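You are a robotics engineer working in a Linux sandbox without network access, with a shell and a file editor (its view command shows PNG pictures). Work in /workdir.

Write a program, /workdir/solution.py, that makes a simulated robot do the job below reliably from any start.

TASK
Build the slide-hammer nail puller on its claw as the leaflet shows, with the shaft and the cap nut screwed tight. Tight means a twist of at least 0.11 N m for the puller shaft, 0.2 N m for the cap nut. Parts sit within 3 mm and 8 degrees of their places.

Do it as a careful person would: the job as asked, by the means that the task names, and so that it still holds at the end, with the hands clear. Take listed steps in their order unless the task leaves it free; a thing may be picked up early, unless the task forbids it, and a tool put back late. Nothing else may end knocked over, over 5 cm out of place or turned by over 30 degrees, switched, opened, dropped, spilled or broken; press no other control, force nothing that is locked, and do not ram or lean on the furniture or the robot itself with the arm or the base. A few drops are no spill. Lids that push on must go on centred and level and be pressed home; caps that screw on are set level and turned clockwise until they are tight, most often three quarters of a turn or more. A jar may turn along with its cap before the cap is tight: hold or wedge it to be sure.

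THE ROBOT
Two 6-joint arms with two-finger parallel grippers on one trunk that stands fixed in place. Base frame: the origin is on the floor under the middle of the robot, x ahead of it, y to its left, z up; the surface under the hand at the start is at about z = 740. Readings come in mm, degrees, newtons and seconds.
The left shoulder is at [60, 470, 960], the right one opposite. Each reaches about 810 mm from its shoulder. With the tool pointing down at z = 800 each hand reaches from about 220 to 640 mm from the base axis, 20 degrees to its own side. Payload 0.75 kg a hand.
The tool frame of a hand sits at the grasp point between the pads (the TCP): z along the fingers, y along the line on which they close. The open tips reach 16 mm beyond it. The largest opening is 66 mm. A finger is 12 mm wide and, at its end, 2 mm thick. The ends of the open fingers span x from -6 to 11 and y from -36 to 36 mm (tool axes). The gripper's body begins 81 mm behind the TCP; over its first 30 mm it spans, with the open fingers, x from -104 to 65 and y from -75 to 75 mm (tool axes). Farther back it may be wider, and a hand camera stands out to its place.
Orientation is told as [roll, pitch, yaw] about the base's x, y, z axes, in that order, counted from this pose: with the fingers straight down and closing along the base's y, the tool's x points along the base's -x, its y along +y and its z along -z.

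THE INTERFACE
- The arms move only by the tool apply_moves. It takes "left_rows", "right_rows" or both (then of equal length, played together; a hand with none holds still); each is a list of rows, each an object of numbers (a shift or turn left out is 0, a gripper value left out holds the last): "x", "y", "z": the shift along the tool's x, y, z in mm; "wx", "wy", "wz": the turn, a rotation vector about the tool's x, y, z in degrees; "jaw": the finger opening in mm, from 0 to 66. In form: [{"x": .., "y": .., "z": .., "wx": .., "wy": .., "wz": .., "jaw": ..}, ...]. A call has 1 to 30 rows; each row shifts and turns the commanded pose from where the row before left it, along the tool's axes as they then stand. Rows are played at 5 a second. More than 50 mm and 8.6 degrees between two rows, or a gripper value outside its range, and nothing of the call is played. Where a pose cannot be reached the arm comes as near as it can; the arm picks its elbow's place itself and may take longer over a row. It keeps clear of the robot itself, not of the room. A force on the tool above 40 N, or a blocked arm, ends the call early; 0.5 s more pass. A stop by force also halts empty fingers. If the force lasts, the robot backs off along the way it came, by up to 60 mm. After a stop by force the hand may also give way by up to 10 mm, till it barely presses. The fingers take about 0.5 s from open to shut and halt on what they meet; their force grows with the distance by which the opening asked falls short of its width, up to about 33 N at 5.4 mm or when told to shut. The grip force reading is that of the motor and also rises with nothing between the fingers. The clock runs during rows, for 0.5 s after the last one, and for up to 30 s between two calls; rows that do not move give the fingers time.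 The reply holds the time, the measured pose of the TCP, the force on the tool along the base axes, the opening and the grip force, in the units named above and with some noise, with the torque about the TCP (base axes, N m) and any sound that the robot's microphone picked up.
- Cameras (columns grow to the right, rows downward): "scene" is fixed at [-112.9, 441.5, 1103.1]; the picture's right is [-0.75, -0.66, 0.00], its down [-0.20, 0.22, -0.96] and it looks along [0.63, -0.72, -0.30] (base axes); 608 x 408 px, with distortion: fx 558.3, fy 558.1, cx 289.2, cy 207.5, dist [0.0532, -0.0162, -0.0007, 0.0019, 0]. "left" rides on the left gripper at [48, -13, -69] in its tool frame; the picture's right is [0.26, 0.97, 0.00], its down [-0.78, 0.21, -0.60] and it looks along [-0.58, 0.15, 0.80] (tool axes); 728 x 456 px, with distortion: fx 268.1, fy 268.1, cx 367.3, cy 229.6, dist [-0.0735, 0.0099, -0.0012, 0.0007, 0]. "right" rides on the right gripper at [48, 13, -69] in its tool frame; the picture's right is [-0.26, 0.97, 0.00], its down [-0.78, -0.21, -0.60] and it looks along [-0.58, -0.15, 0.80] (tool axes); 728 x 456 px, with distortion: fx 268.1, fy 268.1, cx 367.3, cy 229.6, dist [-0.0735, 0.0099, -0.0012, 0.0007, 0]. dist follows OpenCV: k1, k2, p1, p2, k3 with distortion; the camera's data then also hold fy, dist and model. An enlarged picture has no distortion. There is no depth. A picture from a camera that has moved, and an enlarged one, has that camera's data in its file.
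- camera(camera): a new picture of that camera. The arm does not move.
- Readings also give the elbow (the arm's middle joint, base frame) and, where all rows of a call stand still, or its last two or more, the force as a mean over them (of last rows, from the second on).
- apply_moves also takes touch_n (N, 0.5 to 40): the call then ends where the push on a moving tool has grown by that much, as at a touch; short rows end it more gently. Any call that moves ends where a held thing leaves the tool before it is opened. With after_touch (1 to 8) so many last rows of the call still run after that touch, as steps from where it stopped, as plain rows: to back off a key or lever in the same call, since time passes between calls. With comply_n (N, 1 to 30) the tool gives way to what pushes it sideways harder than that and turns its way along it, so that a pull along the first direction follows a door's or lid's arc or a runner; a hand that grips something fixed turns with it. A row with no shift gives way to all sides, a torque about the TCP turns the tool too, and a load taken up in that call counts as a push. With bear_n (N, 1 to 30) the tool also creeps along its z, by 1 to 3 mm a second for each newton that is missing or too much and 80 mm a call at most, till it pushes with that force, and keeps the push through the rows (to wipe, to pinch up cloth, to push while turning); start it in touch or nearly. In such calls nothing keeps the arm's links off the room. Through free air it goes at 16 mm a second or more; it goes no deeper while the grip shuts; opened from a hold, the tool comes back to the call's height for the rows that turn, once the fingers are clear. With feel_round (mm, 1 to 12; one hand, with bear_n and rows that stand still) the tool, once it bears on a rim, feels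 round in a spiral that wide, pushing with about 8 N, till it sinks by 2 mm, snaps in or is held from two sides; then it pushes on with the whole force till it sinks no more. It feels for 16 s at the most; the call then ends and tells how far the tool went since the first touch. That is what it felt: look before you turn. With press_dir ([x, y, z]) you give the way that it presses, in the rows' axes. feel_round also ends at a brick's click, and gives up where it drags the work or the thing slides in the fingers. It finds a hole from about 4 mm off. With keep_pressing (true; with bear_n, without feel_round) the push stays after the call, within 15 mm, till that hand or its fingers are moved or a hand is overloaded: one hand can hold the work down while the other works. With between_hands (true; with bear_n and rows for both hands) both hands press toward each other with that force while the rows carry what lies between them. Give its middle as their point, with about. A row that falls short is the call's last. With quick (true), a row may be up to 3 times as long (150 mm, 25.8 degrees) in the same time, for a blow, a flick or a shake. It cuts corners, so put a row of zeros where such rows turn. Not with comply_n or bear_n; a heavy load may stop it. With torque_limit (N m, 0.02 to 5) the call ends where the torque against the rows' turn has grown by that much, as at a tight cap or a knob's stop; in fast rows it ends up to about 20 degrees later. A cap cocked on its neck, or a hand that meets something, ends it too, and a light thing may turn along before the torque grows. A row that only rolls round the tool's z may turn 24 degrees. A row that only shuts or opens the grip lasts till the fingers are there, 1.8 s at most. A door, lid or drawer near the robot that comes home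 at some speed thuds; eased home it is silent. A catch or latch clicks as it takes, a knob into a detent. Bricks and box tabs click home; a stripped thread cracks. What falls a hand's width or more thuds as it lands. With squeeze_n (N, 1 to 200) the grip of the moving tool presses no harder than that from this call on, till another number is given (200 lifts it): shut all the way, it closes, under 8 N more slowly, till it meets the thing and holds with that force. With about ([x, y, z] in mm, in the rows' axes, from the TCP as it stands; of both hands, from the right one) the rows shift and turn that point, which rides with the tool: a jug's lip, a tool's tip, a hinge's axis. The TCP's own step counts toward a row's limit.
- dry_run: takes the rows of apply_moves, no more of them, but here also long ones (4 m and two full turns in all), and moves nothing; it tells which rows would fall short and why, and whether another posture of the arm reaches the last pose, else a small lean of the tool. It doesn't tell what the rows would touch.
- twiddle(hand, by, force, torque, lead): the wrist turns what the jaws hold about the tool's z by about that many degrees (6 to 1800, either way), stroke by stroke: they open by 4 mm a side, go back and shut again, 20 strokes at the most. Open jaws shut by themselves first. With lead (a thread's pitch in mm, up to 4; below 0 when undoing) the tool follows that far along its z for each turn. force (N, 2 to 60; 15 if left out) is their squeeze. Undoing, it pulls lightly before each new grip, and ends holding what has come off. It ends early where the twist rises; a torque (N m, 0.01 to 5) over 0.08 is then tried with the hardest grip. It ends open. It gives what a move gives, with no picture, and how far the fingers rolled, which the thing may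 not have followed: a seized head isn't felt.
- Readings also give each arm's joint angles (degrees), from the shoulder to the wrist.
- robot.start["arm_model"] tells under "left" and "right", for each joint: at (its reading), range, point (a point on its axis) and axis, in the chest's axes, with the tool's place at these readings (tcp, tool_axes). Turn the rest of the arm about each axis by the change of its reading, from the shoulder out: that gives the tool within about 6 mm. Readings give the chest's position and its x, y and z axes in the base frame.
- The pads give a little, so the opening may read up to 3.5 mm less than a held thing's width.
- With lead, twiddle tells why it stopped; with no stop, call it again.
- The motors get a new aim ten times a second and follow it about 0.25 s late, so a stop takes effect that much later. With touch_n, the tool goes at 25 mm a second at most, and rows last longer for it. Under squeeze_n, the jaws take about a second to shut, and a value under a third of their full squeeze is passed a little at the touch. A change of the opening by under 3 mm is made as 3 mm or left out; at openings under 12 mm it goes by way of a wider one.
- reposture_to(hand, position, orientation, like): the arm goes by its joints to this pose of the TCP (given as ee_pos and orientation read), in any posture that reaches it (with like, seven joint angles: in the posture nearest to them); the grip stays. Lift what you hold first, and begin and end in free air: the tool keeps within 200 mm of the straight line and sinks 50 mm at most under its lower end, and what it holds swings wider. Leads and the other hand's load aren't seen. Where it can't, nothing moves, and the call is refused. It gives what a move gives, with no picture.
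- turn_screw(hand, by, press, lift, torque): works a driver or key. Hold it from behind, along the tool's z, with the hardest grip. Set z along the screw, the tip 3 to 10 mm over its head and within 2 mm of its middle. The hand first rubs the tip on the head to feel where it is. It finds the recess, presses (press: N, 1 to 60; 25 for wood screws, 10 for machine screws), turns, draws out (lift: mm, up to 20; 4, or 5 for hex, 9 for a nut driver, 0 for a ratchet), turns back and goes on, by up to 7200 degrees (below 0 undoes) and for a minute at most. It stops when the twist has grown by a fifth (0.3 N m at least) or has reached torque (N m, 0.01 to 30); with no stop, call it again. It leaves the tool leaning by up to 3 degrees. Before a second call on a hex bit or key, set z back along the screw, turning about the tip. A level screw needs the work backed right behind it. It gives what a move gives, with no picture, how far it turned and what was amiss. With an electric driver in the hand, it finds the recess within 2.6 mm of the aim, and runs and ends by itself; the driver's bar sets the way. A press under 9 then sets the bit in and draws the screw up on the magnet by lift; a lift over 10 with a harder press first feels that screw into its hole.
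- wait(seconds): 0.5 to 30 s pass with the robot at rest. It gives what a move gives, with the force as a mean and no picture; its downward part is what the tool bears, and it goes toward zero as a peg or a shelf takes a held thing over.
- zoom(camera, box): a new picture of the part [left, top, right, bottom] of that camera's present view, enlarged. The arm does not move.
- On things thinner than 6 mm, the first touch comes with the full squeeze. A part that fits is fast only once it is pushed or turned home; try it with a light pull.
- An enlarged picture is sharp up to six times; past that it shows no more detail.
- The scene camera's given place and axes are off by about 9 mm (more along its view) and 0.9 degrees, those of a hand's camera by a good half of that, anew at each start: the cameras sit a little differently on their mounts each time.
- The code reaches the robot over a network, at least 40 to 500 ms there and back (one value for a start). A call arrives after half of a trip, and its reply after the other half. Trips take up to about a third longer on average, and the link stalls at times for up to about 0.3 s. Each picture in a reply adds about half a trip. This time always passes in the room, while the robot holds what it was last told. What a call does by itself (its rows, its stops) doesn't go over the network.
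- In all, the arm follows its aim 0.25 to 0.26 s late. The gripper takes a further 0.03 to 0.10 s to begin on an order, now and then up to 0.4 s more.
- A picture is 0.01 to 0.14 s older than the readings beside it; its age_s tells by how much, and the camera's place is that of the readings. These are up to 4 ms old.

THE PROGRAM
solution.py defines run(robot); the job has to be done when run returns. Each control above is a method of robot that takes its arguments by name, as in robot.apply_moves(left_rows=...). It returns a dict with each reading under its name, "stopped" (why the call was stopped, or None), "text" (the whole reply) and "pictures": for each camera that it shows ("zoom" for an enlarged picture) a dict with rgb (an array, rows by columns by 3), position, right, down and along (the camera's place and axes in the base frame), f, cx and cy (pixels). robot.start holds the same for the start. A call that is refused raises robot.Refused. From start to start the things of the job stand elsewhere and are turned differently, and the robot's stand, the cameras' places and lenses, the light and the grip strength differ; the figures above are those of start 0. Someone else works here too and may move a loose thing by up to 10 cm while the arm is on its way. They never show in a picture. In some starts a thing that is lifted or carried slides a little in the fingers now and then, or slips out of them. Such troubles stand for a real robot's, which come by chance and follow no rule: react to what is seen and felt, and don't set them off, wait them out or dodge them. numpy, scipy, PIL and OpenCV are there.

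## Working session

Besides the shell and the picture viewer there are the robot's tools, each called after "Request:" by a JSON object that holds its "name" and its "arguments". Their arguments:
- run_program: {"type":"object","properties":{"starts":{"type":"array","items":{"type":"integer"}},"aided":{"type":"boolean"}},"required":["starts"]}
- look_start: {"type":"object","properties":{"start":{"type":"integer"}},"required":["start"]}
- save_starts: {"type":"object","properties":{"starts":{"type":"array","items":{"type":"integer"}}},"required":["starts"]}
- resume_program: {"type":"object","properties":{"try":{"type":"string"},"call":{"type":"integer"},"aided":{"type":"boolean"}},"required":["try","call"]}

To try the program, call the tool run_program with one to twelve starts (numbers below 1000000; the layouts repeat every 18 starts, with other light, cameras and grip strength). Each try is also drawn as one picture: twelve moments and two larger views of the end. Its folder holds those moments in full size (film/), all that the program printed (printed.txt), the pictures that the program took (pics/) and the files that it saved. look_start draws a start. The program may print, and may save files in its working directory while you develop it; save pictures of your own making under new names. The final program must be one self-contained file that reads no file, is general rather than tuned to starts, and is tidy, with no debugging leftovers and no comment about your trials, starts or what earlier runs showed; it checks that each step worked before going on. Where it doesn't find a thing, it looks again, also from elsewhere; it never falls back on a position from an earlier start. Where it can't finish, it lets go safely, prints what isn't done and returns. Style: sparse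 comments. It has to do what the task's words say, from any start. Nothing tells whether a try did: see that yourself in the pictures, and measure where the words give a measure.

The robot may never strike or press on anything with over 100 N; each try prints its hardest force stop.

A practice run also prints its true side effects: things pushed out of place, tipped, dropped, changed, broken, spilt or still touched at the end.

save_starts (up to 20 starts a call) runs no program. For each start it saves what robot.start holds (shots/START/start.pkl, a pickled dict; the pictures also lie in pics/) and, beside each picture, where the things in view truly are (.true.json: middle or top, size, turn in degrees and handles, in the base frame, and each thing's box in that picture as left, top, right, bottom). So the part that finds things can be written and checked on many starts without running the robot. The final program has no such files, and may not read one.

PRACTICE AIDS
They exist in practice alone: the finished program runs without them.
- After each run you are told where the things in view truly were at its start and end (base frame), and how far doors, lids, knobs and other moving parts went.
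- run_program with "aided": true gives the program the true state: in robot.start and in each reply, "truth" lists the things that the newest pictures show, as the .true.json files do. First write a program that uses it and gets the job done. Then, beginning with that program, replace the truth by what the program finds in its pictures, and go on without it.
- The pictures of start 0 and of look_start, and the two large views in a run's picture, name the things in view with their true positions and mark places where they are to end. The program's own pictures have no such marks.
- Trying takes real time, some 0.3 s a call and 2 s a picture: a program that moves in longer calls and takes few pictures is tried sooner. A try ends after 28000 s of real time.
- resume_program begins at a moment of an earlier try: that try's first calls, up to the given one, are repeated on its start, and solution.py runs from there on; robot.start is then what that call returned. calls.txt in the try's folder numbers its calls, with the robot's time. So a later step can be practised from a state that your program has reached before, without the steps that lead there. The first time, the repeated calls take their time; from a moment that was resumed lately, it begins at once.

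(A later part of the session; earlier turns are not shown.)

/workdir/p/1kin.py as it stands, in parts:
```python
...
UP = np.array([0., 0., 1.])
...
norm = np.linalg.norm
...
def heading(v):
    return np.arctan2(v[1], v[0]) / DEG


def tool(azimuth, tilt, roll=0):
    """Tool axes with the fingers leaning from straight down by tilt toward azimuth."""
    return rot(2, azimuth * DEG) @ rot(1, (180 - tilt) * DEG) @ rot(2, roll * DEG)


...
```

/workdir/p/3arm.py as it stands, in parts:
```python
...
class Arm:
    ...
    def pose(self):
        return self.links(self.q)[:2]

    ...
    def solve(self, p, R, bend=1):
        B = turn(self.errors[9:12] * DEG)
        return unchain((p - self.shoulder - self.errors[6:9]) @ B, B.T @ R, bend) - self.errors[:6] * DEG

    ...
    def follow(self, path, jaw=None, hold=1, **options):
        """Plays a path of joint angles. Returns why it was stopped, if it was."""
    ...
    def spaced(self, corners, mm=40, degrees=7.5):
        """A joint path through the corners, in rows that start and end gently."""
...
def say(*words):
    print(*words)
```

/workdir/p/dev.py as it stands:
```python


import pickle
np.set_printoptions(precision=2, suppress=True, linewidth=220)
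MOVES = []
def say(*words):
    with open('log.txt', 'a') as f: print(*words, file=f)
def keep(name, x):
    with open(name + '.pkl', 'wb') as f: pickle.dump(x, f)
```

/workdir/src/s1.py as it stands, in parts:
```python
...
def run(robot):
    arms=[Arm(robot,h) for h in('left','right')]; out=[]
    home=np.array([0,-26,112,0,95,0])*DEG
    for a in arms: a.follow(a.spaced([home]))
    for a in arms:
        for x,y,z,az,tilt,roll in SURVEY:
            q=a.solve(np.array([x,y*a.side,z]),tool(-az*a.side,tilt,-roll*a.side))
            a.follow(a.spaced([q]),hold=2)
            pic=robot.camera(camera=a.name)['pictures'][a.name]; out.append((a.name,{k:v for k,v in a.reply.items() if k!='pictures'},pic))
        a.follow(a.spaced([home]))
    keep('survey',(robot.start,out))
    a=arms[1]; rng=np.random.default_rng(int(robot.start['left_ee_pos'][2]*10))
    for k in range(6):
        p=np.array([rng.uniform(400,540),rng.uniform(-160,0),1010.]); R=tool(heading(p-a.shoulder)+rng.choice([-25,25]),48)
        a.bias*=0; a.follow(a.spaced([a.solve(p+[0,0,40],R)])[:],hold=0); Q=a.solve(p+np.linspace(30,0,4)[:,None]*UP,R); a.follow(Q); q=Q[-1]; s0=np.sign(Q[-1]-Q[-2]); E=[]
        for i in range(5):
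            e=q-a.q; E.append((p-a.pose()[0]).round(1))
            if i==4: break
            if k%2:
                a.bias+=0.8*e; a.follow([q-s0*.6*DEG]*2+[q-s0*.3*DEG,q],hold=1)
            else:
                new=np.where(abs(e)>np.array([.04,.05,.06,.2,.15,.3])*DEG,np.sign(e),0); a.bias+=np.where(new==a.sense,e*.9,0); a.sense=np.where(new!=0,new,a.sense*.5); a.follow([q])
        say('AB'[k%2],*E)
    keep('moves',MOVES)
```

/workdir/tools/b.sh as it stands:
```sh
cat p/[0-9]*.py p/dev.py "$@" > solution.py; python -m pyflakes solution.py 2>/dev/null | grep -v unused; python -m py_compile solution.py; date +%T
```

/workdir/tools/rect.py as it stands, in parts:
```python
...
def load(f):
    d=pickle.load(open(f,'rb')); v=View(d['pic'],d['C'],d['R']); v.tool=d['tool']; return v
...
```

```bash
cd /workdir; ls runs; cat runs/01[345]*/log.txt; tail -3 runs/013*/calls.txt; grep -c . runs/013*/calls.txt
```

```text
002_start0
003_start0
004_start4
005_start4
006_start4
007_start4
008_start4
009_start4
010_start4
011_start4
012_start4
013_start0
013_start15
013_start3
A [-3.5  1.   2.8] [-0.4  0.6  3.1] [ 0.8 -0.3  3.3] [-0.7  0.2  0. ] [-0.4 -0.3 -0.4]
B [-0.6 -0.6  2.9] [ 0.7 -0.2  1.4] [ 0.4 -0.4  0.2] [-1.2  0.8  0.7] [-0.  -0.3 -0. ]
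A [-0.5  0.3  4. ] [-0.2  0.1  4.2] [ 0.2 -0.1  1. ] [ 1.  -1.1 -0.4] [ 0.5  0.  -0.3]
B [ 0.7 -0.5  3.5] [ 1.9 -1.1  0.5] [-0.5 -0.3  0.3] [-0.9  0.7 -0. ] [-1.   1.1  0.4]
A [ 3.3 -1.4  2.8] [0.1 1.6 2.5] [-0.6 -0.4 -0.6] [-0.4 -0.1 -0.2] [-0.4  0.2 -0.3]
B [2.  0.4 4.5] [ 1.5 -3.3 -0. ] [ 0.9 -0.3  0.4] [-0.6  0.2  0.1] [-0.6  0.7  1. ]
A [0.  0.9 0.3] [-0.6 -0.1  1.8] [-0.5  0.4  2.4] [0.5 0.2 0.9] [ 0.7 -0.1  0.8]
B [ 1.8 -1.2  1.1] [-0.  -0.6 -1.2] [-1.8  1.2  0.7] [-1.5  0.7 -1. ] [1.1 1.  1.4]
A [0.6 0.7 0.6] [ 0.4 -0.6  0.9] [0.4 0.  1.2] [0.5 0.1 1.1] [ 0.5 -1.3 -0.6]
B [-0.6  1.5  1.4] [-0.3 -0.6 -0.6] [ 1.5 -0.4 -0.1] [ 1.1 -1.3 -0.6] [ 1.  -1.4  0.4]
A [ 1.6 -2.4  0.5] [ 0.9 -1.   0.8] [-1.   0.1 -0.7] [-0.2  1.4  0.5] [-0.9  0.9 -0.4]
B [0.3 0.2 1.7] [ 0.2  0.2 -0.5] [ 0.6 -0.5  0.7] [ 1.7 -0.7  0.3] [ 1.1 -0.7 -0.7]
A [-1.   1.1  2.8] [-0.5 -0.2  1.9] [-0.3 -0.1  2. ] [-0.2 -0.1  1.5] [0.3 0.3 1.4]
B [-2.3  2.1  4.7] [-0.1 -0.8 -0.6] [ 0.4 -0.7  1.2] [ 2.2 -1.2 -1.9] [1.2 1.1 0.5]
A [-0.5 -0.7  2.6] [-0.7 -0.   3.6] [ 1.1 -0.1  2.5] [-0.8  1.5  0.1] [ 0.3 -0.1  0.3]
B [ 0.9 -2.4  1.9] [-0.3 -0.2  1. ] [0.  1.4 0.2] [-1.2  0.8 -0.2] [-1.3  1.  -0.2]
A [-0.5  0.9  3.1] [-0.4  0.8  3.2] [0.4 1.  2.5] [0.3 0.8 2. ] [-0.1 -0.8 -1.9]
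B [-0.4  1.6  2.1] [ 0.9 -1.2  1.4] [ 2.1 -2.   0.4] [ 0.2 -1.8  0.1] [0.6 0.2 0.3]
runs/013_start0/calls.txt:84
runs/013_start15/calls.txt:84
runs/013_start3/calls.txt:84tail: option used in invalid context -- 3
```

```bash
cd /workdir; python - <<'E'
import pickle,numpy as np
np.set_printoptions(precision=2,suppress=True,linewidth=200,formatter={'float':lambda x:f'{x:5.2f}'})
D=np.pi/180
for st in (0,3):
    M=pickle.load(open(f'runs/013_start{st}/moves.pkl','rb'))
    i0=len(M)-36
    for i in list(range(i0,i0+6))+list(range(i0+12,i0+18))+list(range(i0+24,i0+30))[:6*(st==0)]:
        h,t,c,g,q,s,*_=M[i]; print(i-i0,'dc',np.clip((c-M[i-1][2])/D,-9,9),'dq',np.clip((q-M[i-1][4])/D,-9,9),'c-q',(c-q)/D)
    print()
E
```

```text
0 dc [ 9.00  9.00 -9.00  9.00 -9.00 -9.00] dq [ 9.00  9.00 -9.00  9.00 -9.00 -9.00] c-q [ 0.29 -0.07 -0.23  1.06 -0.83 -0.80]
1 dc [ 0.00  1.42  6.29  4.43 -5.61 -6.05] dq [ 0.02  1.45  5.35  4.34 -6.25 -6.06] c-q [ 0.27 -0.10  0.71  1.15 -0.18 -0.79]
2 dc [ 0.13 -1.36  0.30  0.72  0.35 -0.36] dq [-0.01 -0.06  0.15  0.82  0.65 -0.53] c-q [ 0.41 -1.40  0.87  1.05 -0.48 -0.62]
3 dc [ 0.14 -0.33  0.17 -0.10 -0.35  0.16] dq [ 0.14  0.01  0.01  0.02  0.02 -0.06] c-q [ 0.41 -1.75  1.03  0.93 -0.85 -0.39]
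4 dc [-0.06 -0.34  0.16 -0.05 -0.45  0.08] dq [ 0.07 -0.48  0.40 -0.24 -1.03  0.19] c-q [ 0.27 -1.60  0.79  1.11 -0.27 -0.50]
5 dc [-0.20  1.36 -0.76 -0.02  0.35  0.04] dq [-0.01  0.02 -0.02  0.37  0.04 -0.08] c-q [ 0.09 -0.26  0.05  0.72  0.04 -0.38]
12 dc [ 9.00 -2.88 -5.68 -9.00  5.57  9.00] dq [ 9.00 -1.66 -4.62 -9.00  5.36  9.00] c-q [ 0.09 -1.39 -0.34  0.40 -0.39 -0.00]
13 dc [ 0.00  3.06  5.97 -5.23 -5.79  6.86] dq [-0.00  1.64  5.44 -5.39 -5.87  6.84] c-q [ 0.09  0.03  0.19  0.57 -0.32  0.02]
14 dc [-0.07 -1.25 -0.76  0.40  0.09 -0.16] dq [ 0.00  0.01 -0.02  0.22 -0.00  0.02] c-q [ 0.03 -1.23 -0.55  0.75 -0.23 -0.16]
15 dc [-0.03 -0.34 -0.15  0.36  0.04 -0.08] dq [ 0.01 -0.24 -0.27  0.53  0.26 -0.02] c-q [-0.01 -1.32 -0.43  0.57 -0.44 -0.22]
16 dc [-0.16 -0.12  0.76 -0.10 -0.13 -0.04] dq [-0.03 -0.21  0.07  0.47 -0.42 -0.58] c-q [-0.14 -1.23  0.26 -0.00 -0.15  0.32]
17 dc [ 0.06  1.25 -0.19 -0.30  0.35  0.28] dq [ 0.02  0.03 -0.01 -0.38  0.35  0.52] c-q [-0.10 -0.01  0.09  0.08 -0.15  0.08]
24 dc [-3.57  9.00 -9.00  9.00  9.00 -9.00] dq [-3.15  9.00 -9.00  9.00  9.00 -9.00] c-q [-0.63 -0.04 -0.63  0.40 -0.32 -0.11]
25 dc [ 0.00  1.42  6.29 -4.83 -5.96  6.70] dq [-0.08  1.06  5.70 -4.76 -5.82  6.51] c-q [-0.55  0.32 -0.05  0.32 -0.45  0.09]
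26 dc [-0.38 -0.34 -0.76  0.40  0.09 -0.16] dq [-0.47  0.02 -0.08  0.17 -0.08  0.34] c-q [-0.45 -0.04 -0.72  0.56 -0.28 -0.41]
27 dc [ 0.26 -0.17 -0.31  0.18  0.04 -0.49] dq [ 0.00  0.01 -0.48  0.31 -0.13 -0.42] c-q [-0.19 -0.22 -0.56  0.43 -0.10 -0.48]
28 dc [ 0.05 -0.08  0.76 -0.10  0.02  0.16] dq [-0.00  0.00  0.01  0.07  0.11  0.01] c-q [-0.15 -0.31  0.19  0.25 -0.19 -0.33]
29 dc [ 0.05 -0.04  0.11 -0.05  0.01  0.08] dq [ 0.01 -0.02  0.01 -0.07  0.08  0.05] c-q [-0.11 -0.34  0.29  0.27 -0.26 -0.29]

0 dc [ 9.00  9.00 -9.00  9.00 -9.00 -9.00] dq [ 9.00  9.00 -9.00  9.00 -9.00 -9.00] c-q [ 0.18  0.18 -0.62  0.93 -0.41 -0.76]
1 dc [ 0.00  1.77  6.00  5.12 -5.46 -6.75] dq [-0.01  1.79  4.96  5.07 -5.49 -6.79] c-q [ 0.18  0.16  0.42  0.98 -0.38 -0.73]
2 dc [ 0.05 -1.27 -0.19  0.57  0.09 -0.30] dq [ 0.03 -0.01  0.08  0.85 -0.17 -1.00] c-q [ 0.20 -1.09  0.15  0.70 -0.12 -0.03]
3 dc [-0.06 -0.19 -0.10 -0.40  0.04  0.65] dq [-0.01  0.01 -0.04 -0.08  0.14  0.54] c-q [ 0.15 -1.29  0.09  0.38 -0.21  0.08]
4 dc [-0.03 -0.20 -0.05  0.10  0.02 -0.16] dq [ 0.02 -0.07  0.02 -0.05 -0.04  0.13] c-q [ 0.09 -1.42  0.02  0.53 -0.15 -0.21]
5 dc [-0.02 -0.14 -0.02  0.05  0.01 -0.08] dq [-0.05 -0.05  0.03  0.08  0.21 -0.15] c-q [ 0.13 -1.51 -0.04  0.50 -0.35 -0.15]
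12 dc [-3.83  9.00 -9.00  9.00  9.00 -9.00] dq [-3.69  9.00 -9.00  9.00  9.00 -9.00] c-q [-0.21  0.22 -1.04  0.46  0.05 -0.09]
13 dc [ 0.00  1.14  6.62 -4.42 -6.11  6.30] dq [-0.08  1.41  5.08 -3.95 -5.78  5.83] c-q [-0.13 -0.05  0.49 -0.01 -0.28  0.37]
14 dc [ 0.06 -1.42  0.10  0.10  0.09 -0.16] dq [ 0.04  0.06  0.10 -0.43  0.13  0.07] c-q [-0.11 -1.53  0.49  0.52 -0.33  0.14]
15 dc [-0.06 -0.36 -0.19  0.30  0.04 -0.08] dq [ 0.00 -0.29  0.09  0.86  0.06 -0.25] c-q [-0.17 -1.60  0.21 -0.04 -0.34  0.31]
16 dc [-0.04 -0.10 -0.57 -0.40  0.02  0.24] dq [-0.01  0.01 -0.31 -0.80  0.55  0.54] c-q [-0.20 -1.71 -0.05  0.36 -0.87  0.02]
17 dc [ 0.06 -0.11  0.76  0.40 -0.15 -0.16] dq [-0.04 -0.07  0.09  0.78 -0.49 -0.39] c-q [-0.10 -1.75  0.62 -0.01 -0.54  0.25]
```

```bash
cd /workdir; python - <<'E'
s=open('src/s1.py').read()
s=s[:s.index("    a=arms[1]; rng")]+'''    a=arms[1]; rng=np.random.default_rng(int(robot.start['left_ee_pos'][2]*10))
    for k in range(6):
        p=np.array([rng.uniform(400,540),rng.uniform(-160,0),985.]); sd=rng.choice([-1,1]); az=heading(p-a.shoulder)+sd*22; rate=sd*[0,1.5,3][k%3]
        a.bias*=0; a.follow(a.spaced([a.solve(p+[0,0,55],tool(az,48))]),hold=0); off=np.zeros(3); E=[]; z=55
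        for i in range(8):
            dz=15 if i==0 else 3.5
            a.follow(a.solve(p+off+np.linspace(z,z-dz,3)[1:,None]*UP,np.array([tool(az+rate*t*(1+(i==0)),48) for t in(.5,1)])),hold=0); z-=dz; az+=rate*(1+(i==0))
            e=p+z*UP-a.pose()[0]; E.append(e.round(1)); off+=e*[1,1,0]*(.9 if i==0 else .6)
        say(abs(rate),*E)
    keep('moves',MOVES)
'''
open('src/s1.py','w').write(s)
E
sh tools/b.sh src/s1.py
```

```text
06:38:51
```

Request:
{"name": "run_program", "arguments": {"starts": [1,5,7,9,11,13,16]}}

```text
start 1: the program ran to its end; ended at 160 s after 102 calls; force stops 0; side effects: none; picture: runs/014_start1/film.png
truly, at the start (base frame, mm): anvil ring middle [340.0, -312.0, 744.0], turned 81.0 degrees; rubber buffer middle [555.0, 87.0, 745.0], turned 165.0 degrees; sliding weight middle [419.0, 24.0, 769.0], turned -87.0 degrees; stop collar middle [410.0, -229.0, 746.0], turned 67.0 degrees; brass ferrule middle [587.0, -120.0, 744.0], turned 47.0 degrees; leather grip middle [570.0, -45.0, 749.0], turned -173.0 degrees; white spacer middle [337.0, -223.0, 744.0], turned 80.0 degrees; leather grip middle [543.0, -265.0, 749.0], turned 119.0 degrees; brass ferrule middle [481.0, 149.0, 744.0], turned 45.0 degrees; puller shaft middle [286.0, -111.0, 760.0], turned 180.0 degrees; cap nut middle [342.0, -97.0, 750.0], turned 96.0 degrees; puller claw middle [450.0, -81.0, 765.0], turned -90.0 degrees; wax middle [315.0, 225.0, 749.0], turned -78.0 degrees; pins middle [405.0, 225.0, 749.0], turned -95.0 degrees; brads middle [495.0, 220.0, 749.0], turned -81.0 degrees; tote end middle [410.0, -427.0, 827.0], turned -90.0 degrees
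truly, at the end (base frame, mm): anvil ring middle [340.0, -312.0, 744.0], turned 81.0 degrees; rubber buffer middle [555.0, 87.0, 745.0], turned 165.0 degrees; sliding weight middle [419.0, 24.0, 769.0], turned -87.0 degrees; stop collar middle [410.0, -229.0, 746.0], turned 67.0 degrees; brass ferrule middle [587.0, -120.0, 744.0], turned 47.0 degrees; leather grip middle [570.0, -45.0, 749.0], turned -173.0 degrees; white spacer middle [337.0, -223.0, 744.0], turned 80.0 degrees; leather grip middle [543.0, -265.0, 749.0], turned 119.0 degrees; brass ferrule middle [481.0, 149.0, 744.0], turned 45.0 degrees; puller shaft middle [286.0, -111.0, 760.0], turned 180.0 degrees; cap nut middle [342.0, -97.0, 750.0], turned 96.0 degrees; puller claw middle [450.0, -81.0, 765.0], turned -90.0 degrees; nail puller leaflet middle [741.0, -73.0, 873.0], turned -92.0 degrees; blue card box inner wall middle [272.0, 430.0, 741.0], turned to 0.0 degrees (shut 90.0, open 0.0); blue card box wall top middle [299.0, 430.0, 741.0], turned to -0.0 degrees (shut 90.0, open 0.0); blue card box front wall middle [326.0, 430.0, 741.0], turned to -0.0 degrees (shut 90.0, open 0.0)
truly, parts that move: blue card box inner wall turns from 90 (shut) to 0 (open) degrees: 0 at the start, 0 to 0 on the way, 0 at the end; blue card box wall top turns from 90 (shut) to 0 (open) degrees: -0 at the start, -0 to -0 on the way, -0 at the end; blue card box front wall turns from 90 (shut) to 0 (open) degrees: -0 at the start, -0 to -0 on the way, -0 at the end; blue card box right front ear turns from 90 (shut) to 0 (open) degrees: -0 at the start, -0 to -0 on the way, -0 at the end; blue card box right back ear turns from 90 (shut) to 0 (open) degrees: 0 at the start, 0 to 0 on the way, 0 at the end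; blue card box right side turns from 90 (shut) to 0 (open) degrees: 0 at the start, 0 to 0 on the way, 0 at the end; blue card box right lid wing turns from 90 (shut) to 0 (open) degrees: 0 at the start, 0 to 0 on the way, 0 at the end; blue card box back wall turns from 90 (shut) to 0 (open) degrees: -0 at the start, -0 to -0 on the way, -0 at the end

start 5: the program ran to its end; ended at 148 s after 102 calls; force stops 0; side effects: none; picture: runs/014_start5/film.png
truly, at the start (base frame, mm): anvil ring middle [522.0, -183.0, 744.0], turned -119.0 degrees; rubber buffer middle [436.0, 119.0, 745.0], turned 52.0 degrees; sliding weight middle [460.0, -252.0, 769.0], turned 2.0 degrees; stop collar middle [369.0, -14.0, 746.0], turned -152.0 degrees; brass ferrule middle [588.0, -116.0, 744.0], turned 6.0 degrees; leather grip middle [407.0, 42.0, 749.0], turned 16.0 degrees; white spacer middle [535.0, -277.0, 744.0], turned -40.0 degrees; leather grip middle [513.0, 29.0, 749.0], turned 60.0 degrees; brass ferrule middle [533.0, -108.0, 744.0], turned 108.0 degrees; puller shaft middle [286.0, -110.0, 760.0], turned -180.0 degrees; cap nut middle [346.0, 96.0, 750.0], turned -157.0 degrees; puller claw middle [450.0, -81.0, 765.0], turned -90.0 degrees; wax middle [315.0, 225.0, 749.0], turned -78.0 degrees; tote end middle [410.0, -427.0, 827.0], turned -90.0 degrees; pins middle [405.0, 225.0, 749.0], turned -95.0 degrees; brads middle [495.0, 220.0, 749.0], turned -81.0 degrees
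truly, at the end (base frame, mm): anvil ring middle [522.0, -183.0, 744.0], turned -119.0 degrees; rubber buffer middle [436.0, 119.0, 745.0], turned 52.0 degrees; sliding weight middle [460.0, -252.0, 769.0], turned 2.0 degrees; brass ferrule middle [588.0, -116.0, 744.0], turned 6.0 degrees; leather grip middle [407.0, 42.0, 749.0], turned 16.0 degrees; white spacer middle [535.0, -277.0, 744.0], turned -40.0 degrees; leather grip middle [513.0, 29.0, 749.0], turned 60.0 degrees; brass ferrule middle [533.0, -108.0, 744.0], turned 108.0 degrees; puller shaft middle [286.0, -110.0, 760.0], turned -180.0 degrees; cap nut middle [346.0, 96.0, 750.0], turned -157.0 degrees; puller claw middle [450.0, -81.0, 765.0], turned -90.0 degrees; blue card box middle [419.0, 430.0, 741.0], turned -90.0 degrees; nail puller leaflet middle [747.0, -112.0, 873.0], turned -89.0 degrees; tote end middle [410.0, -427.0, 827.0], turned -90.0 degrees; blue card box right side middle [419.0, 319.0, 741.0], turned to 0.0 degrees (shut 90.0, open 0.0); pins middle [405.0, 225.0, 749.0], turned -95.0 degrees
truly, parts that move: blue card box inner wall turns from 90 (shut) to 0 (open) degrees: 0 at the start, 0 to 0 on the way, 0 at the end; blue card box wall top turns from 90 (shut) to 0 (open) degrees: -0 at the start, -0 to -0 on the way, -0 at the end; blue card box right front ear turns from 90 (shut) to 0 (open) degrees: -0 at the start, -0 to -0 on the way, -0 at the end; blue card box front wall turns from 90 (shut) to 0 (open) degrees: -0 at the start, -0 to -0 on the way, -0 at the end; blue card box right back ear turns from 90 (shut) to 0 (open) degrees: 0 at the start, 0 to 0 on the way, 0 at the end; blue card box right side turns from 90 (shut) to 0 (open) degrees: 0 at the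 start, 0 to 0 on the way, 0 at the end; blue card box right lid wing turns from 90 (shut) to 0 (open) degrees: 0 at the start, 0 to 0 on the way, 0 at the end; blue card box back wall turns from 90 (shut) to 0 (open) degrees: -0 at the start, -0 to -0 on the way, -0 at the end

start 7: the program ran to its end; ended at 144 s after 102 calls; force stops 0; side effects: none; picture: runs/014_start7/film.png
truly, at the start (base frame, mm): anvil ring middle [591.0, -147.0, 744.0], turned -132.0 degrees; rubber buffer middle [399.0, 92.0, 745.0], turned -106.0 degrees; sliding weight middle [538.0, -254.0, 769.0], turned 14.0 degrees; stop collar middle [528.0, 67.0, 746.0], turned 148.0 degrees; brass ferrule middle [461.0, 16.0, 744.0], turned -32.0 degrees; leather grip middle [578.0, -70.0, 749.0], turned -46.0 degrees; white spacer middle [349.0, -183.0, 744.0], turned -6.0 degrees; leather grip middle [582.0, 13.0, 749.0], turned 0.0 degrees; brass ferrule middle [388.0, 5.0, 744.0], turned -179.0 degrees; puller shaft middle [286.0, -111.0, 760.0], turned 180.0 degrees; cap nut middle [470.0, -230.0, 750.0], turned -62.0 degrees; tote end middle [410.0, -427.0, 827.0], turned -90.0 degrees; tote end middle [410.0, -469.0, 827.0], turned -90.0 degrees; puller claw middle [450.0, -81.0, 765.0], turned -90.0 degrees; cross divider middle [410.0, -511.0, 770.0], turned -90.0 degrees; wax middle [315.0, 225.0, 749.0], turned -78.0 degrees
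truly, at the end (base frame, mm): anvil ring middle [591.0, -147.0, 744.0], turned -132.0 degrees; rubber buffer middle [399.0, 92.0, 745.0], turned -106.0 degrees; sliding weight middle [538.0, -254.0, 769.0], turned 14.0 degrees; stop collar middle [528.0, 67.0, 746.0], turned 148.0 degrees; brass ferrule middle [461.0, 16.0, 744.0], turned -32.0 degrees; leather grip middle [578.0, -70.0, 749.0], turned -46.0 degrees; white spacer middle [349.0, -183.0, 744.0], turned -6.0 degrees; leather grip middle [582.0, 13.0, 749.0], turned 0.0 degrees; brass ferrule middle [388.0, 5.0, 744.0], turned -179.0 degrees; puller shaft middle [286.0, -111.0, 760.0], turned 180.0 degrees; cap nut middle [470.0, -230.0, 750.0], turned -62.0 degrees; puller claw middle [450.0, -81.0, 765.0], turned -90.0 degrees; nail puller leaflet middle [747.0, -95.0, 873.0], turned -91.0 degrees; blue card box middle [419.0, 430.0, 741.0], turned -90.0 degrees; tote end middle [410.0, -427.0, 827.0], turned -90.0 degrees; blue card box right front ear middle [324.0, 319.0, 741.0], turned to -0.0 degrees (shut 90.0, open 0.0)
truly, parts that move: blue card box inner wall turns from 90 (shut) to 0 (open) degrees: 0 at the start, 0 to 0 on the way, 0 at the end; blue card box wall top turns from 90 (shut) to 0 (open) degrees: -0 at the start, -0 to -0 on the way, -0 at the end; blue card box right front ear turns from 90 (shut) to 0 (open) degrees: -0 at the start, -0 to -0 on the way, -0 at the end; blue card box front wall turns from 90 (shut) to 0 (open) degrees: -0 at the start, -0 to -0 on the way, -0 at the end; blue card box right back ear turns from 90 (shut) to 0 (open) degrees: 0 at the start, 0 to 0 on the way, 0 at the end; blue card box right side turns from 90 (shut) to 0 (open) degrees: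 0 at the start, 0 to 0 on the way, 0 at the end; blue card box right lid wing turns from 90 (shut) to 0 (open) degrees: 0 at the start, 0 to 0 on the way, 0 at the end; blue card box back wall turns from 90 (shut) to 0 (open) degrees: -0 at the start, -0 to -0 on the way, -0 at the end

start 9: the program ran to its end; ended at 154 s after 102 calls; force stops 0; side effects: none; picture: runs/014_start9/film.png
truly, at the start (base frame, mm): anvil ring middle [272.0, -298.0, 744.0], turned 4.0 degrees; rubber buffer middle [233.0, -211.0, 745.0], turned -72.0 degrees; sliding weight middle [462.0, -326.0, 769.0], turned -56.0 degrees; stop collar middle [535.0, -5.0, 746.0], turned -31.0 degrees; brass ferrule middle [351.0, -111.0, 744.0], turned -18.0 degrees; leather grip middle [587.0, -88.0, 749.0], turned 39.0 degrees; white spacer middle [458.0, -27.0, 744.0], turned -66.0 degrees; leather grip middle [593.0, -229.0, 749.0], turned -42.0 degrees; brass ferrule middle [504.0, -254.0, 744.0], turned -104.0 degrees; puller shaft middle [286.0, -161.0, 760.0], turned 180.0 degrees; cap nut middle [359.0, 16.0, 750.0], turned -179.0 degrees; puller claw middle [450.0, -131.0, 765.0], turned -90.0 degrees; tote end middle [410.0, -477.0, 827.0], turned -90.0 degrees; wax middle [315.0, 175.0, 749.0], turned -78.0 degrees; pins middle [405.0, 175.0, 749.0], turned -95.0 degrees; tote end middle [410.0, -519.0, 827.0], turned -90.0 degrees
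truly, at the end (base frame, mm): anvil ring middle [272.0, -298.0, 744.0], turned 4.0 degrees; rubber buffer middle [233.0, -211.0, 745.0], turned -72.0 degrees; sliding weight middle [462.0, -326.0, 769.0], turned -56.0 degrees; stop collar middle [535.0, -5.0, 746.0], turned -31.0 degrees; brass ferrule middle [351.0, -111.0, 744.0], turned -18.0 degrees; leather grip middle [587.0, -88.0, 749.0], turned 39.0 degrees; white spacer middle [458.0, -27.0, 744.0], turned -66.0 degrees; leather grip middle [593.0, -229.0, 749.0], turned -42.0 degrees; brass ferrule middle [504.0, -254.0, 744.0], turned -104.0 degrees; puller shaft middle [286.0, -161.0, 760.0], turned 180.0 degrees; cap nut middle [359.0, 16.0, 750.0], turned -179.0 degrees; puller claw middle [450.0, -131.0, 765.0], turned -90.0 degrees; blue card box left front ear middle [324.0, 491.0, 741.0], turned to -0.0 degrees (shut 90.0, open 0.0); blue card box inner wall middle [272.0, 380.0, 741.0], turned to 0.0 degrees (shut 90.0, open 0.0); brads middle [495.0, 170.0, 749.0], turned -81.0 degrees; blue card box wall top middle [299.0, 380.0, 741.0], turned to -0.0 degrees (shut 90.0, open 0.0)
truly, parts that move: blue card box left front ear turns from 90 (shut) to 0 (open) degrees: -0 at the start, -0 to -0 on the way, -0 at the end; blue card box inner wall turns from 90 (shut) to 0 (open) degrees: 0 at the start, 0 to 0 on the way, 0 at the end; blue card box wall top turns from 90 (shut) to 0 (open) degrees: -0 at the start, -0 to -0 on the way, -0 at the end; blue card box front wall turns from 90 (shut) to 0 (open) degrees: -0 at the start, -0 to -0 on the way, -0 at the end; blue card box right front ear turns from 90 (shut) to 0 (open) degrees: -0 at the start, -0 to -0 on the way, -0 at the end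; blue card box right back ear turns from 90 (shut) to 0 (open) degrees: 0 at the start, 0 to 0 on the way, 0 at the end; blue card box back wall turns from 90 (shut) to 0 (open) degrees: -0 at the start, -0 to -0 on the way, -0 at the end; blue card box right side turns from 90 (shut) to 0 (open) degrees: 0 at the start, 0 to 0 on the way, 0 at the end

start 11: the program ran to its end; ended at 150 s after 102 calls; force stops 0; side effects: none; picture: runs/014_start11/film.png
truly, at the start (base frame, mm): anvil ring middle [445.0, -271.0, 744.0], turned 60.0 degrees; rubber buffer middle [529.0, 3.0, 745.0], turned 9.0 degrees; sliding weight middle [421.0, -201.0, 769.0], turned -72.0 degrees; stop collar middle [497.0, 117.0, 746.0], turned 27.0 degrees; brass ferrule middle [560.0, -87.0, 744.0], turned -92.0 degrees; leather grip middle [537.0, 56.0, 749.0], turned -7.0 degrees; white spacer middle [451.0, 59.0, 744.0], turned 170.0 degrees; leather grip middle [552.0, -155.0, 749.0], turned -23.0 degrees; puller shaft middle [286.0, -111.0, 760.0], turned 180.0 degrees; cap nut middle [331.0, 23.0, 750.0], turned 173.0 degrees; tote end middle [410.0, -427.0, 827.0], turned -90.0 degrees; tote end middle [410.0, -469.0, 827.0], turned -90.0 degrees; wax middle [315.0, 225.0, 749.0], turned -78.0 degrees; pins middle [405.0, 225.0, 749.0], turned -95.0 degrees; brads middle [495.0, 220.0, 749.0], turned -81.0 degrees; puller claw middle [450.0, -81.0, 765.0], turned -90.0 degrees
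truly, at the end (base frame, mm): anvil ring middle [445.0, -271.0, 744.0], turned 60.0 degrees; rubber buffer middle [529.0, 3.0, 745.0], turned 9.0 degrees; sliding weight middle [421.0, -201.0, 769.0], turned -72.0 degrees; stop collar middle [497.0, 117.0, 746.0], turned 27.0 degrees; brass ferrule middle [560.0, -87.0, 744.0], turned -92.0 degrees; leather grip middle [537.0, 56.0, 749.0], turned -7.0 degrees; white spacer middle [451.0, 59.0, 744.0], turned 170.0 degrees; leather grip middle [552.0, -155.0, 749.0], turned -23.0 degrees; cap nut middle [331.0, 23.0, 750.0], turned 173.0 degrees; puller claw middle [450.0, -81.0, 765.0], turned -90.0 degrees; nail puller leaflet middle [728.0, -85.0, 873.0], turned -90.0 degrees; blue card box inner wall middle [272.0, 430.0, 741.0], turned to 0.0 degrees (shut 90.0, open 0.0); blue card box wall top middle [299.0, 430.0, 741.0], turned to -0.0 degrees (shut 90.0, open 0.0); blue card box front wall middle [326.0, 430.0, 741.0], turned to -0.0 degrees (shut 90.0, open 0.0); blue card box left front ear middle [324.0, 541.0, 741.0], turned to -0.0 degrees (shut 90.0, open 0.0); blue card box middle [419.0, 430.0, 741.0], turned -90.0 degrees
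truly, parts that move: blue card box inner wall turns from 90 (shut) to 0 (open) degrees: 0 at the start, 0 to 0 on the way, 0 at the end; blue card box wall top turns from 90 (shut) to 0 (open) degrees: -0 at the start, -0 to -0 on the way, -0 at the end; blue card box front wall turns from 90 (shut) to 0 (open) degrees: -0 at the start, -0 to -0 on the way, -0 at the end; blue card box right front ear turns from 90 (shut) to 0 (open) degrees: -0 at the start, -0 to -0 on the way, -0 at the end; blue card box right back ear turns from 90 (shut) to 0 (open) degrees: 0 at the start, 0 to 0 on the way, 0 at the end; blue card box right side turns from 90 (shut) to 0 (open) degrees: 0 at the start, 0 to 0 on the way, 0 at the end; blue card box right lid wing turns from 90 (shut) to 0 (open) degrees: 0 at the start, 0 to 0 on the way, 0 at the end; blue card box back wall turns from 90 (shut) to 0 (open) degrees: -0 at the start, -0 to -0 on the way, -0 at the end

start 13: the program ran to its end; ended at 150 s after 102 calls; force stops 0; side effects: none; picture: runs/014_start13/film.png
truly, at the start (base frame, mm): anvil ring middle [499.0, -243.0, 744.0], turned -179.0 degrees; rubber buffer middle [342.0, -108.0, 745.0], turned -26.0 degrees; sliding weight middle [432.0, -202.0, 769.0], turned 141.0 degrees; stop collar middle [413.0, 35.0, 746.0], turned 20.0 degrees; brass ferrule middle [516.0, 12.0, 744.0], turned -152.0 degrees; leather grip middle [557.0, 128.0, 749.0], turned 93.0 degrees; white spacer middle [589.0, -218.0, 744.0], turned -88.0 degrees; leather grip middle [518.0, -189.0, 749.0], turned -88.0 degrees; brass ferrule middle [376.0, 132.0, 744.0], turned -133.0 degrees; puller shaft middle [286.0, -110.0, 760.0], turned -180.0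 degrees; cap nut middle [420.0, -272.0, 750.0], turned 166.0 degrees; puller claw middle [450.0, -81.0, 765.0], turned -90.0 degrees; wax middle [315.0, 225.0, 749.0], turned -78.0 degrees; pins middle [405.0, 225.0, 749.0], turned -95.0 degrees; tote end middle [410.0, -427.0, 827.0], turned -90.0 degrees; brads middle [495.0, 220.0, 749.0], turned -81.0 degrees
truly, at the end (base frame, mm): anvil ring middle [499.0, -243.0, 744.0], turned -179.0 degrees; rubber buffer middle [342.0, -108.0, 745.0], turned -26.0 degrees; sliding weight middle [432.0, -202.0, 769.0], turned 141.0 degrees; stop collar middle [413.0, 35.0, 746.0], turned 20.0 degrees; brass ferrule middle [516.0, 12.0, 744.0], turned -152.0 degrees; leather grip middle [557.0, 128.0, 749.0], turned 93.0 degrees; white spacer middle [589.0, -218.0, 744.0], turned -88.0 degrees; leather grip middle [518.0, -189.0, 749.0], turned -88.0 degrees; brass ferrule middle [376.0, 132.0, 744.0], turned -133.0 degrees; puller shaft middle [286.0, -110.0, 760.0], turned -180.0 degrees; cap nut middle [420.0, -272.0, 750.0], turned 166.0 degrees; puller claw middle [450.0, -81.0, 765.0], turned -90.0 degrees; nail puller leaflet middle [747.0, -97.0, 873.0], turned -90.0 degrees; blue card box inner wall middle [272.0, 430.0, 741.0], turned to 0.0 degrees (shut 90.0, open 0.0); blue card box wall top middle [298.0, 430.0, 741.0], turned to -0.0 degrees (shut 90.0, open 0.0); blue card box front wall middle [326.0, 430.0, 741.0], turned to -0.0 degrees (shut 90.0, open 0.0)
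truly, parts that move: blue card box inner wall turns from 90 (shut) to 0 (open) degrees: 0 at the start, 0 to 0 on the way, 0 at the end; blue card box wall top turns from 90 (shut) to 0 (open) degrees: -0 at the start, -0 to -0 on the way, -0 at the end; blue card box front wall turns from 90 (shut) to 0 (open) degrees: -0 at the start, -0 to -0 on the way, -0 at the end; blue card box left front ear turns from 90 (shut) to 0 (open) degrees: -0 at the start, -0 to -0 on the way, -0 at the end; blue card box right front ear turns from 90 (shut) to 0 (open) degrees: -0 at the start, -0 to -0 on the way, -0 at the end; blue card box right back ear turns from 90 (shut) to 0 (open) degrees: 0 at the start, 0 to 0 on the way, 0 at the end; blue card box right side turns from 90 (shut) to 0 (open) degrees: 0 at the start, 0 to 0 on the way, 0 at the end; blue card box right lid wing turns from 90 (shut) to 0 (open) degrees: 0 at the start, 0 to 0 on the way, 0 at the end

start 16: the program ran to its end; ended at 154 s after 102 calls; force stops 0; side effects: none; picture: runs/014_start16/film.png
truly, at the start (base frame, mm): anvil ring middle [485.0, 81.0, 744.0], turned 117.0 degrees; rubber buffer middle [499.0, 171.0, 745.0], turned 44.0 degrees; sliding weight middle [393.0, -115.0, 769.0], turned -41.0 degrees; stop collar middle [557.0, 184.0, 746.0], turned -13.0 degrees; brass ferrule middle [570.0, -142.0, 744.0], turned 27.0 degrees; leather grip middle [306.0, 174.0, 749.0], turned 8.0 degrees; white spacer middle [377.0, -250.0, 744.0], turned -141.0 degrees; leather grip middle [584.0, 72.0, 749.0], turned 116.0 degrees; brass ferrule middle [467.0, -149.0, 744.0], turned -18.0 degrees; puller shaft middle [336.0, -60.0, 760.0], turned -180.0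 degrees; cap nut middle [415.0, 78.0, 750.0], turned -160.0 degrees; tote end middle [460.0, -377.0, 827.0], turned -90.0 degrees; tote end middle [460.0, -419.0, 827.0], turned -90.0 degrees; wax middle [365.0, 275.0, 749.0], turned -78.0 degrees; puller claw middle [500.0, -31.0, 765.0], turned -90.0 degrees; cross divider middle [460.0, -461.0, 770.0], turned -90.0 degrees
truly, at the end (base frame, mm): anvil ring middle [485.0, 81.0, 744.0], turned 117.0 degrees; rubber buffer middle [499.0, 171.0, 745.0], turned 44.0 degrees; sliding weight middle [393.0, -115.0, 769.0], turned -41.0 degrees; stop collar middle [557.0, 184.0, 746.0], turned -13.0 degrees; brass ferrule middle [570.0, -142.0, 744.0], turned 27.0 degrees; leather grip middle [306.0, 174.0, 749.0], turned 8.0 degrees; leather grip middle [584.0, 72.0, 749.0], turned 116.0 degrees; brass ferrule middle [467.0, -149.0, 744.0], turned -18.0 degrees; puller shaft middle [336.0, -60.0, 760.0], turned -180.0 degrees; cap nut middle [415.0, 78.0, 750.0], turned -160.0 degrees; puller claw middle [500.0, -31.0, 765.0], turned -90.0 degrees; blue card box inner wall middle [322.0, 480.0, 741.0], turned to 0.0 degrees (shut 90.0, open 0.0); blue card box wall top middle [348.0, 480.0, 741.0], turned to -0.0 degrees (shut 90.0, open 0.0); blue card box front wall middle [376.0, 480.0, 741.0], turned to -0.0 degrees (shut 90.0, open 0.0); blue card box right front ear middle [374.0, 370.0, 741.0], turned to -0.0 degrees (shut 90.0, open 0.0); blue card box left front ear middle [374.0, 591.0, 741.0], turned to -0.0 degrees (shut 90.0, open 0.0)
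truly, parts that move: blue card box inner wall turns from 90 (shut) to 0 (open) degrees: 0 at the start, 0 to 0 on the way, 0 at the end; blue card box wall top turns from 90 (shut) to 0 (open) degrees: -0 at the start, -0 to -0 on the way, -0 at the end; blue card box front wall turns from 90 (shut) to 0 (open) degrees: -0 at the start, -0 to -0 on the way, -0 at the end; blue card box right front ear turns from 90 (shut) to 0 (open) degrees: -0 at the start, -0 to -0 on the way, -0 at the end; blue card box right side turns from 90 (shut) to 0 (open) degrees: 0 at the start, 0 to 0 on the way, 0 at the end; blue card box right back ear turns from 90 (shut) to 0 (open) degrees: 0 at the start, 0 to 0 on the way, 0 at the end; blue card box left front ear turns from 90 (shut) to 0 (open) degrees: -0 at the start, -0 to -0 on the way, -0 at the end
```

```bash
cd /workdir; python - <<'E'
import glob,re,numpy as np
np.set_printoptions(precision=2,suppress=True,linewidth=200)
R={}
for f in glob.glob('runs/014*/log.txt'):
    for l in open(f):
        v=np.array(re.findall(r'-?\d+\.?\d*',l),float); R.setdefault(v[0],[]).append(v[1:].reshape(-1,3))
for k,v in R.items():
    v=np.array(v); n=np.linalg.norm(v[...,:2],axis=2); print(k,'rms',np.sqrt((n**2).mean(0)),'max',n.max(0),'z',v[...,2].mean(0),v[...,2].std(0).mean())
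E
```

```text
0.0 rms [1.7  0.92 0.84 0.9  1.15 1.15 1.03 0.85] max [2.53 1.46 1.56 1.92 2.2  2.41 1.92 1.41] z [1.15 2.15 1.68 1.21 1.14 1.26 1.28 1.55] 1.6630098473127908
1.5 rms [1.69 1.03 0.69 0.81 0.68 0.79 0.63 0.87] max [2.56 1.53 1.22 1.82 1.24 1.24 1.27 1.7 ] z [1.63 2.6  2.06 2.06 2.23 1.69 1.94 1.94] 1.3415676774108118
3.0 rms [1.32 1.02 0.71 0.62 0.67 0.77 0.85 0.62] max [2.19 2.11 1.5  1.08 1.7  1.41 1.64 1.03] z [1.85 2.54 2.46 2.38 2.36 2.07 1.78 1.46] 0.9882447072857761
```

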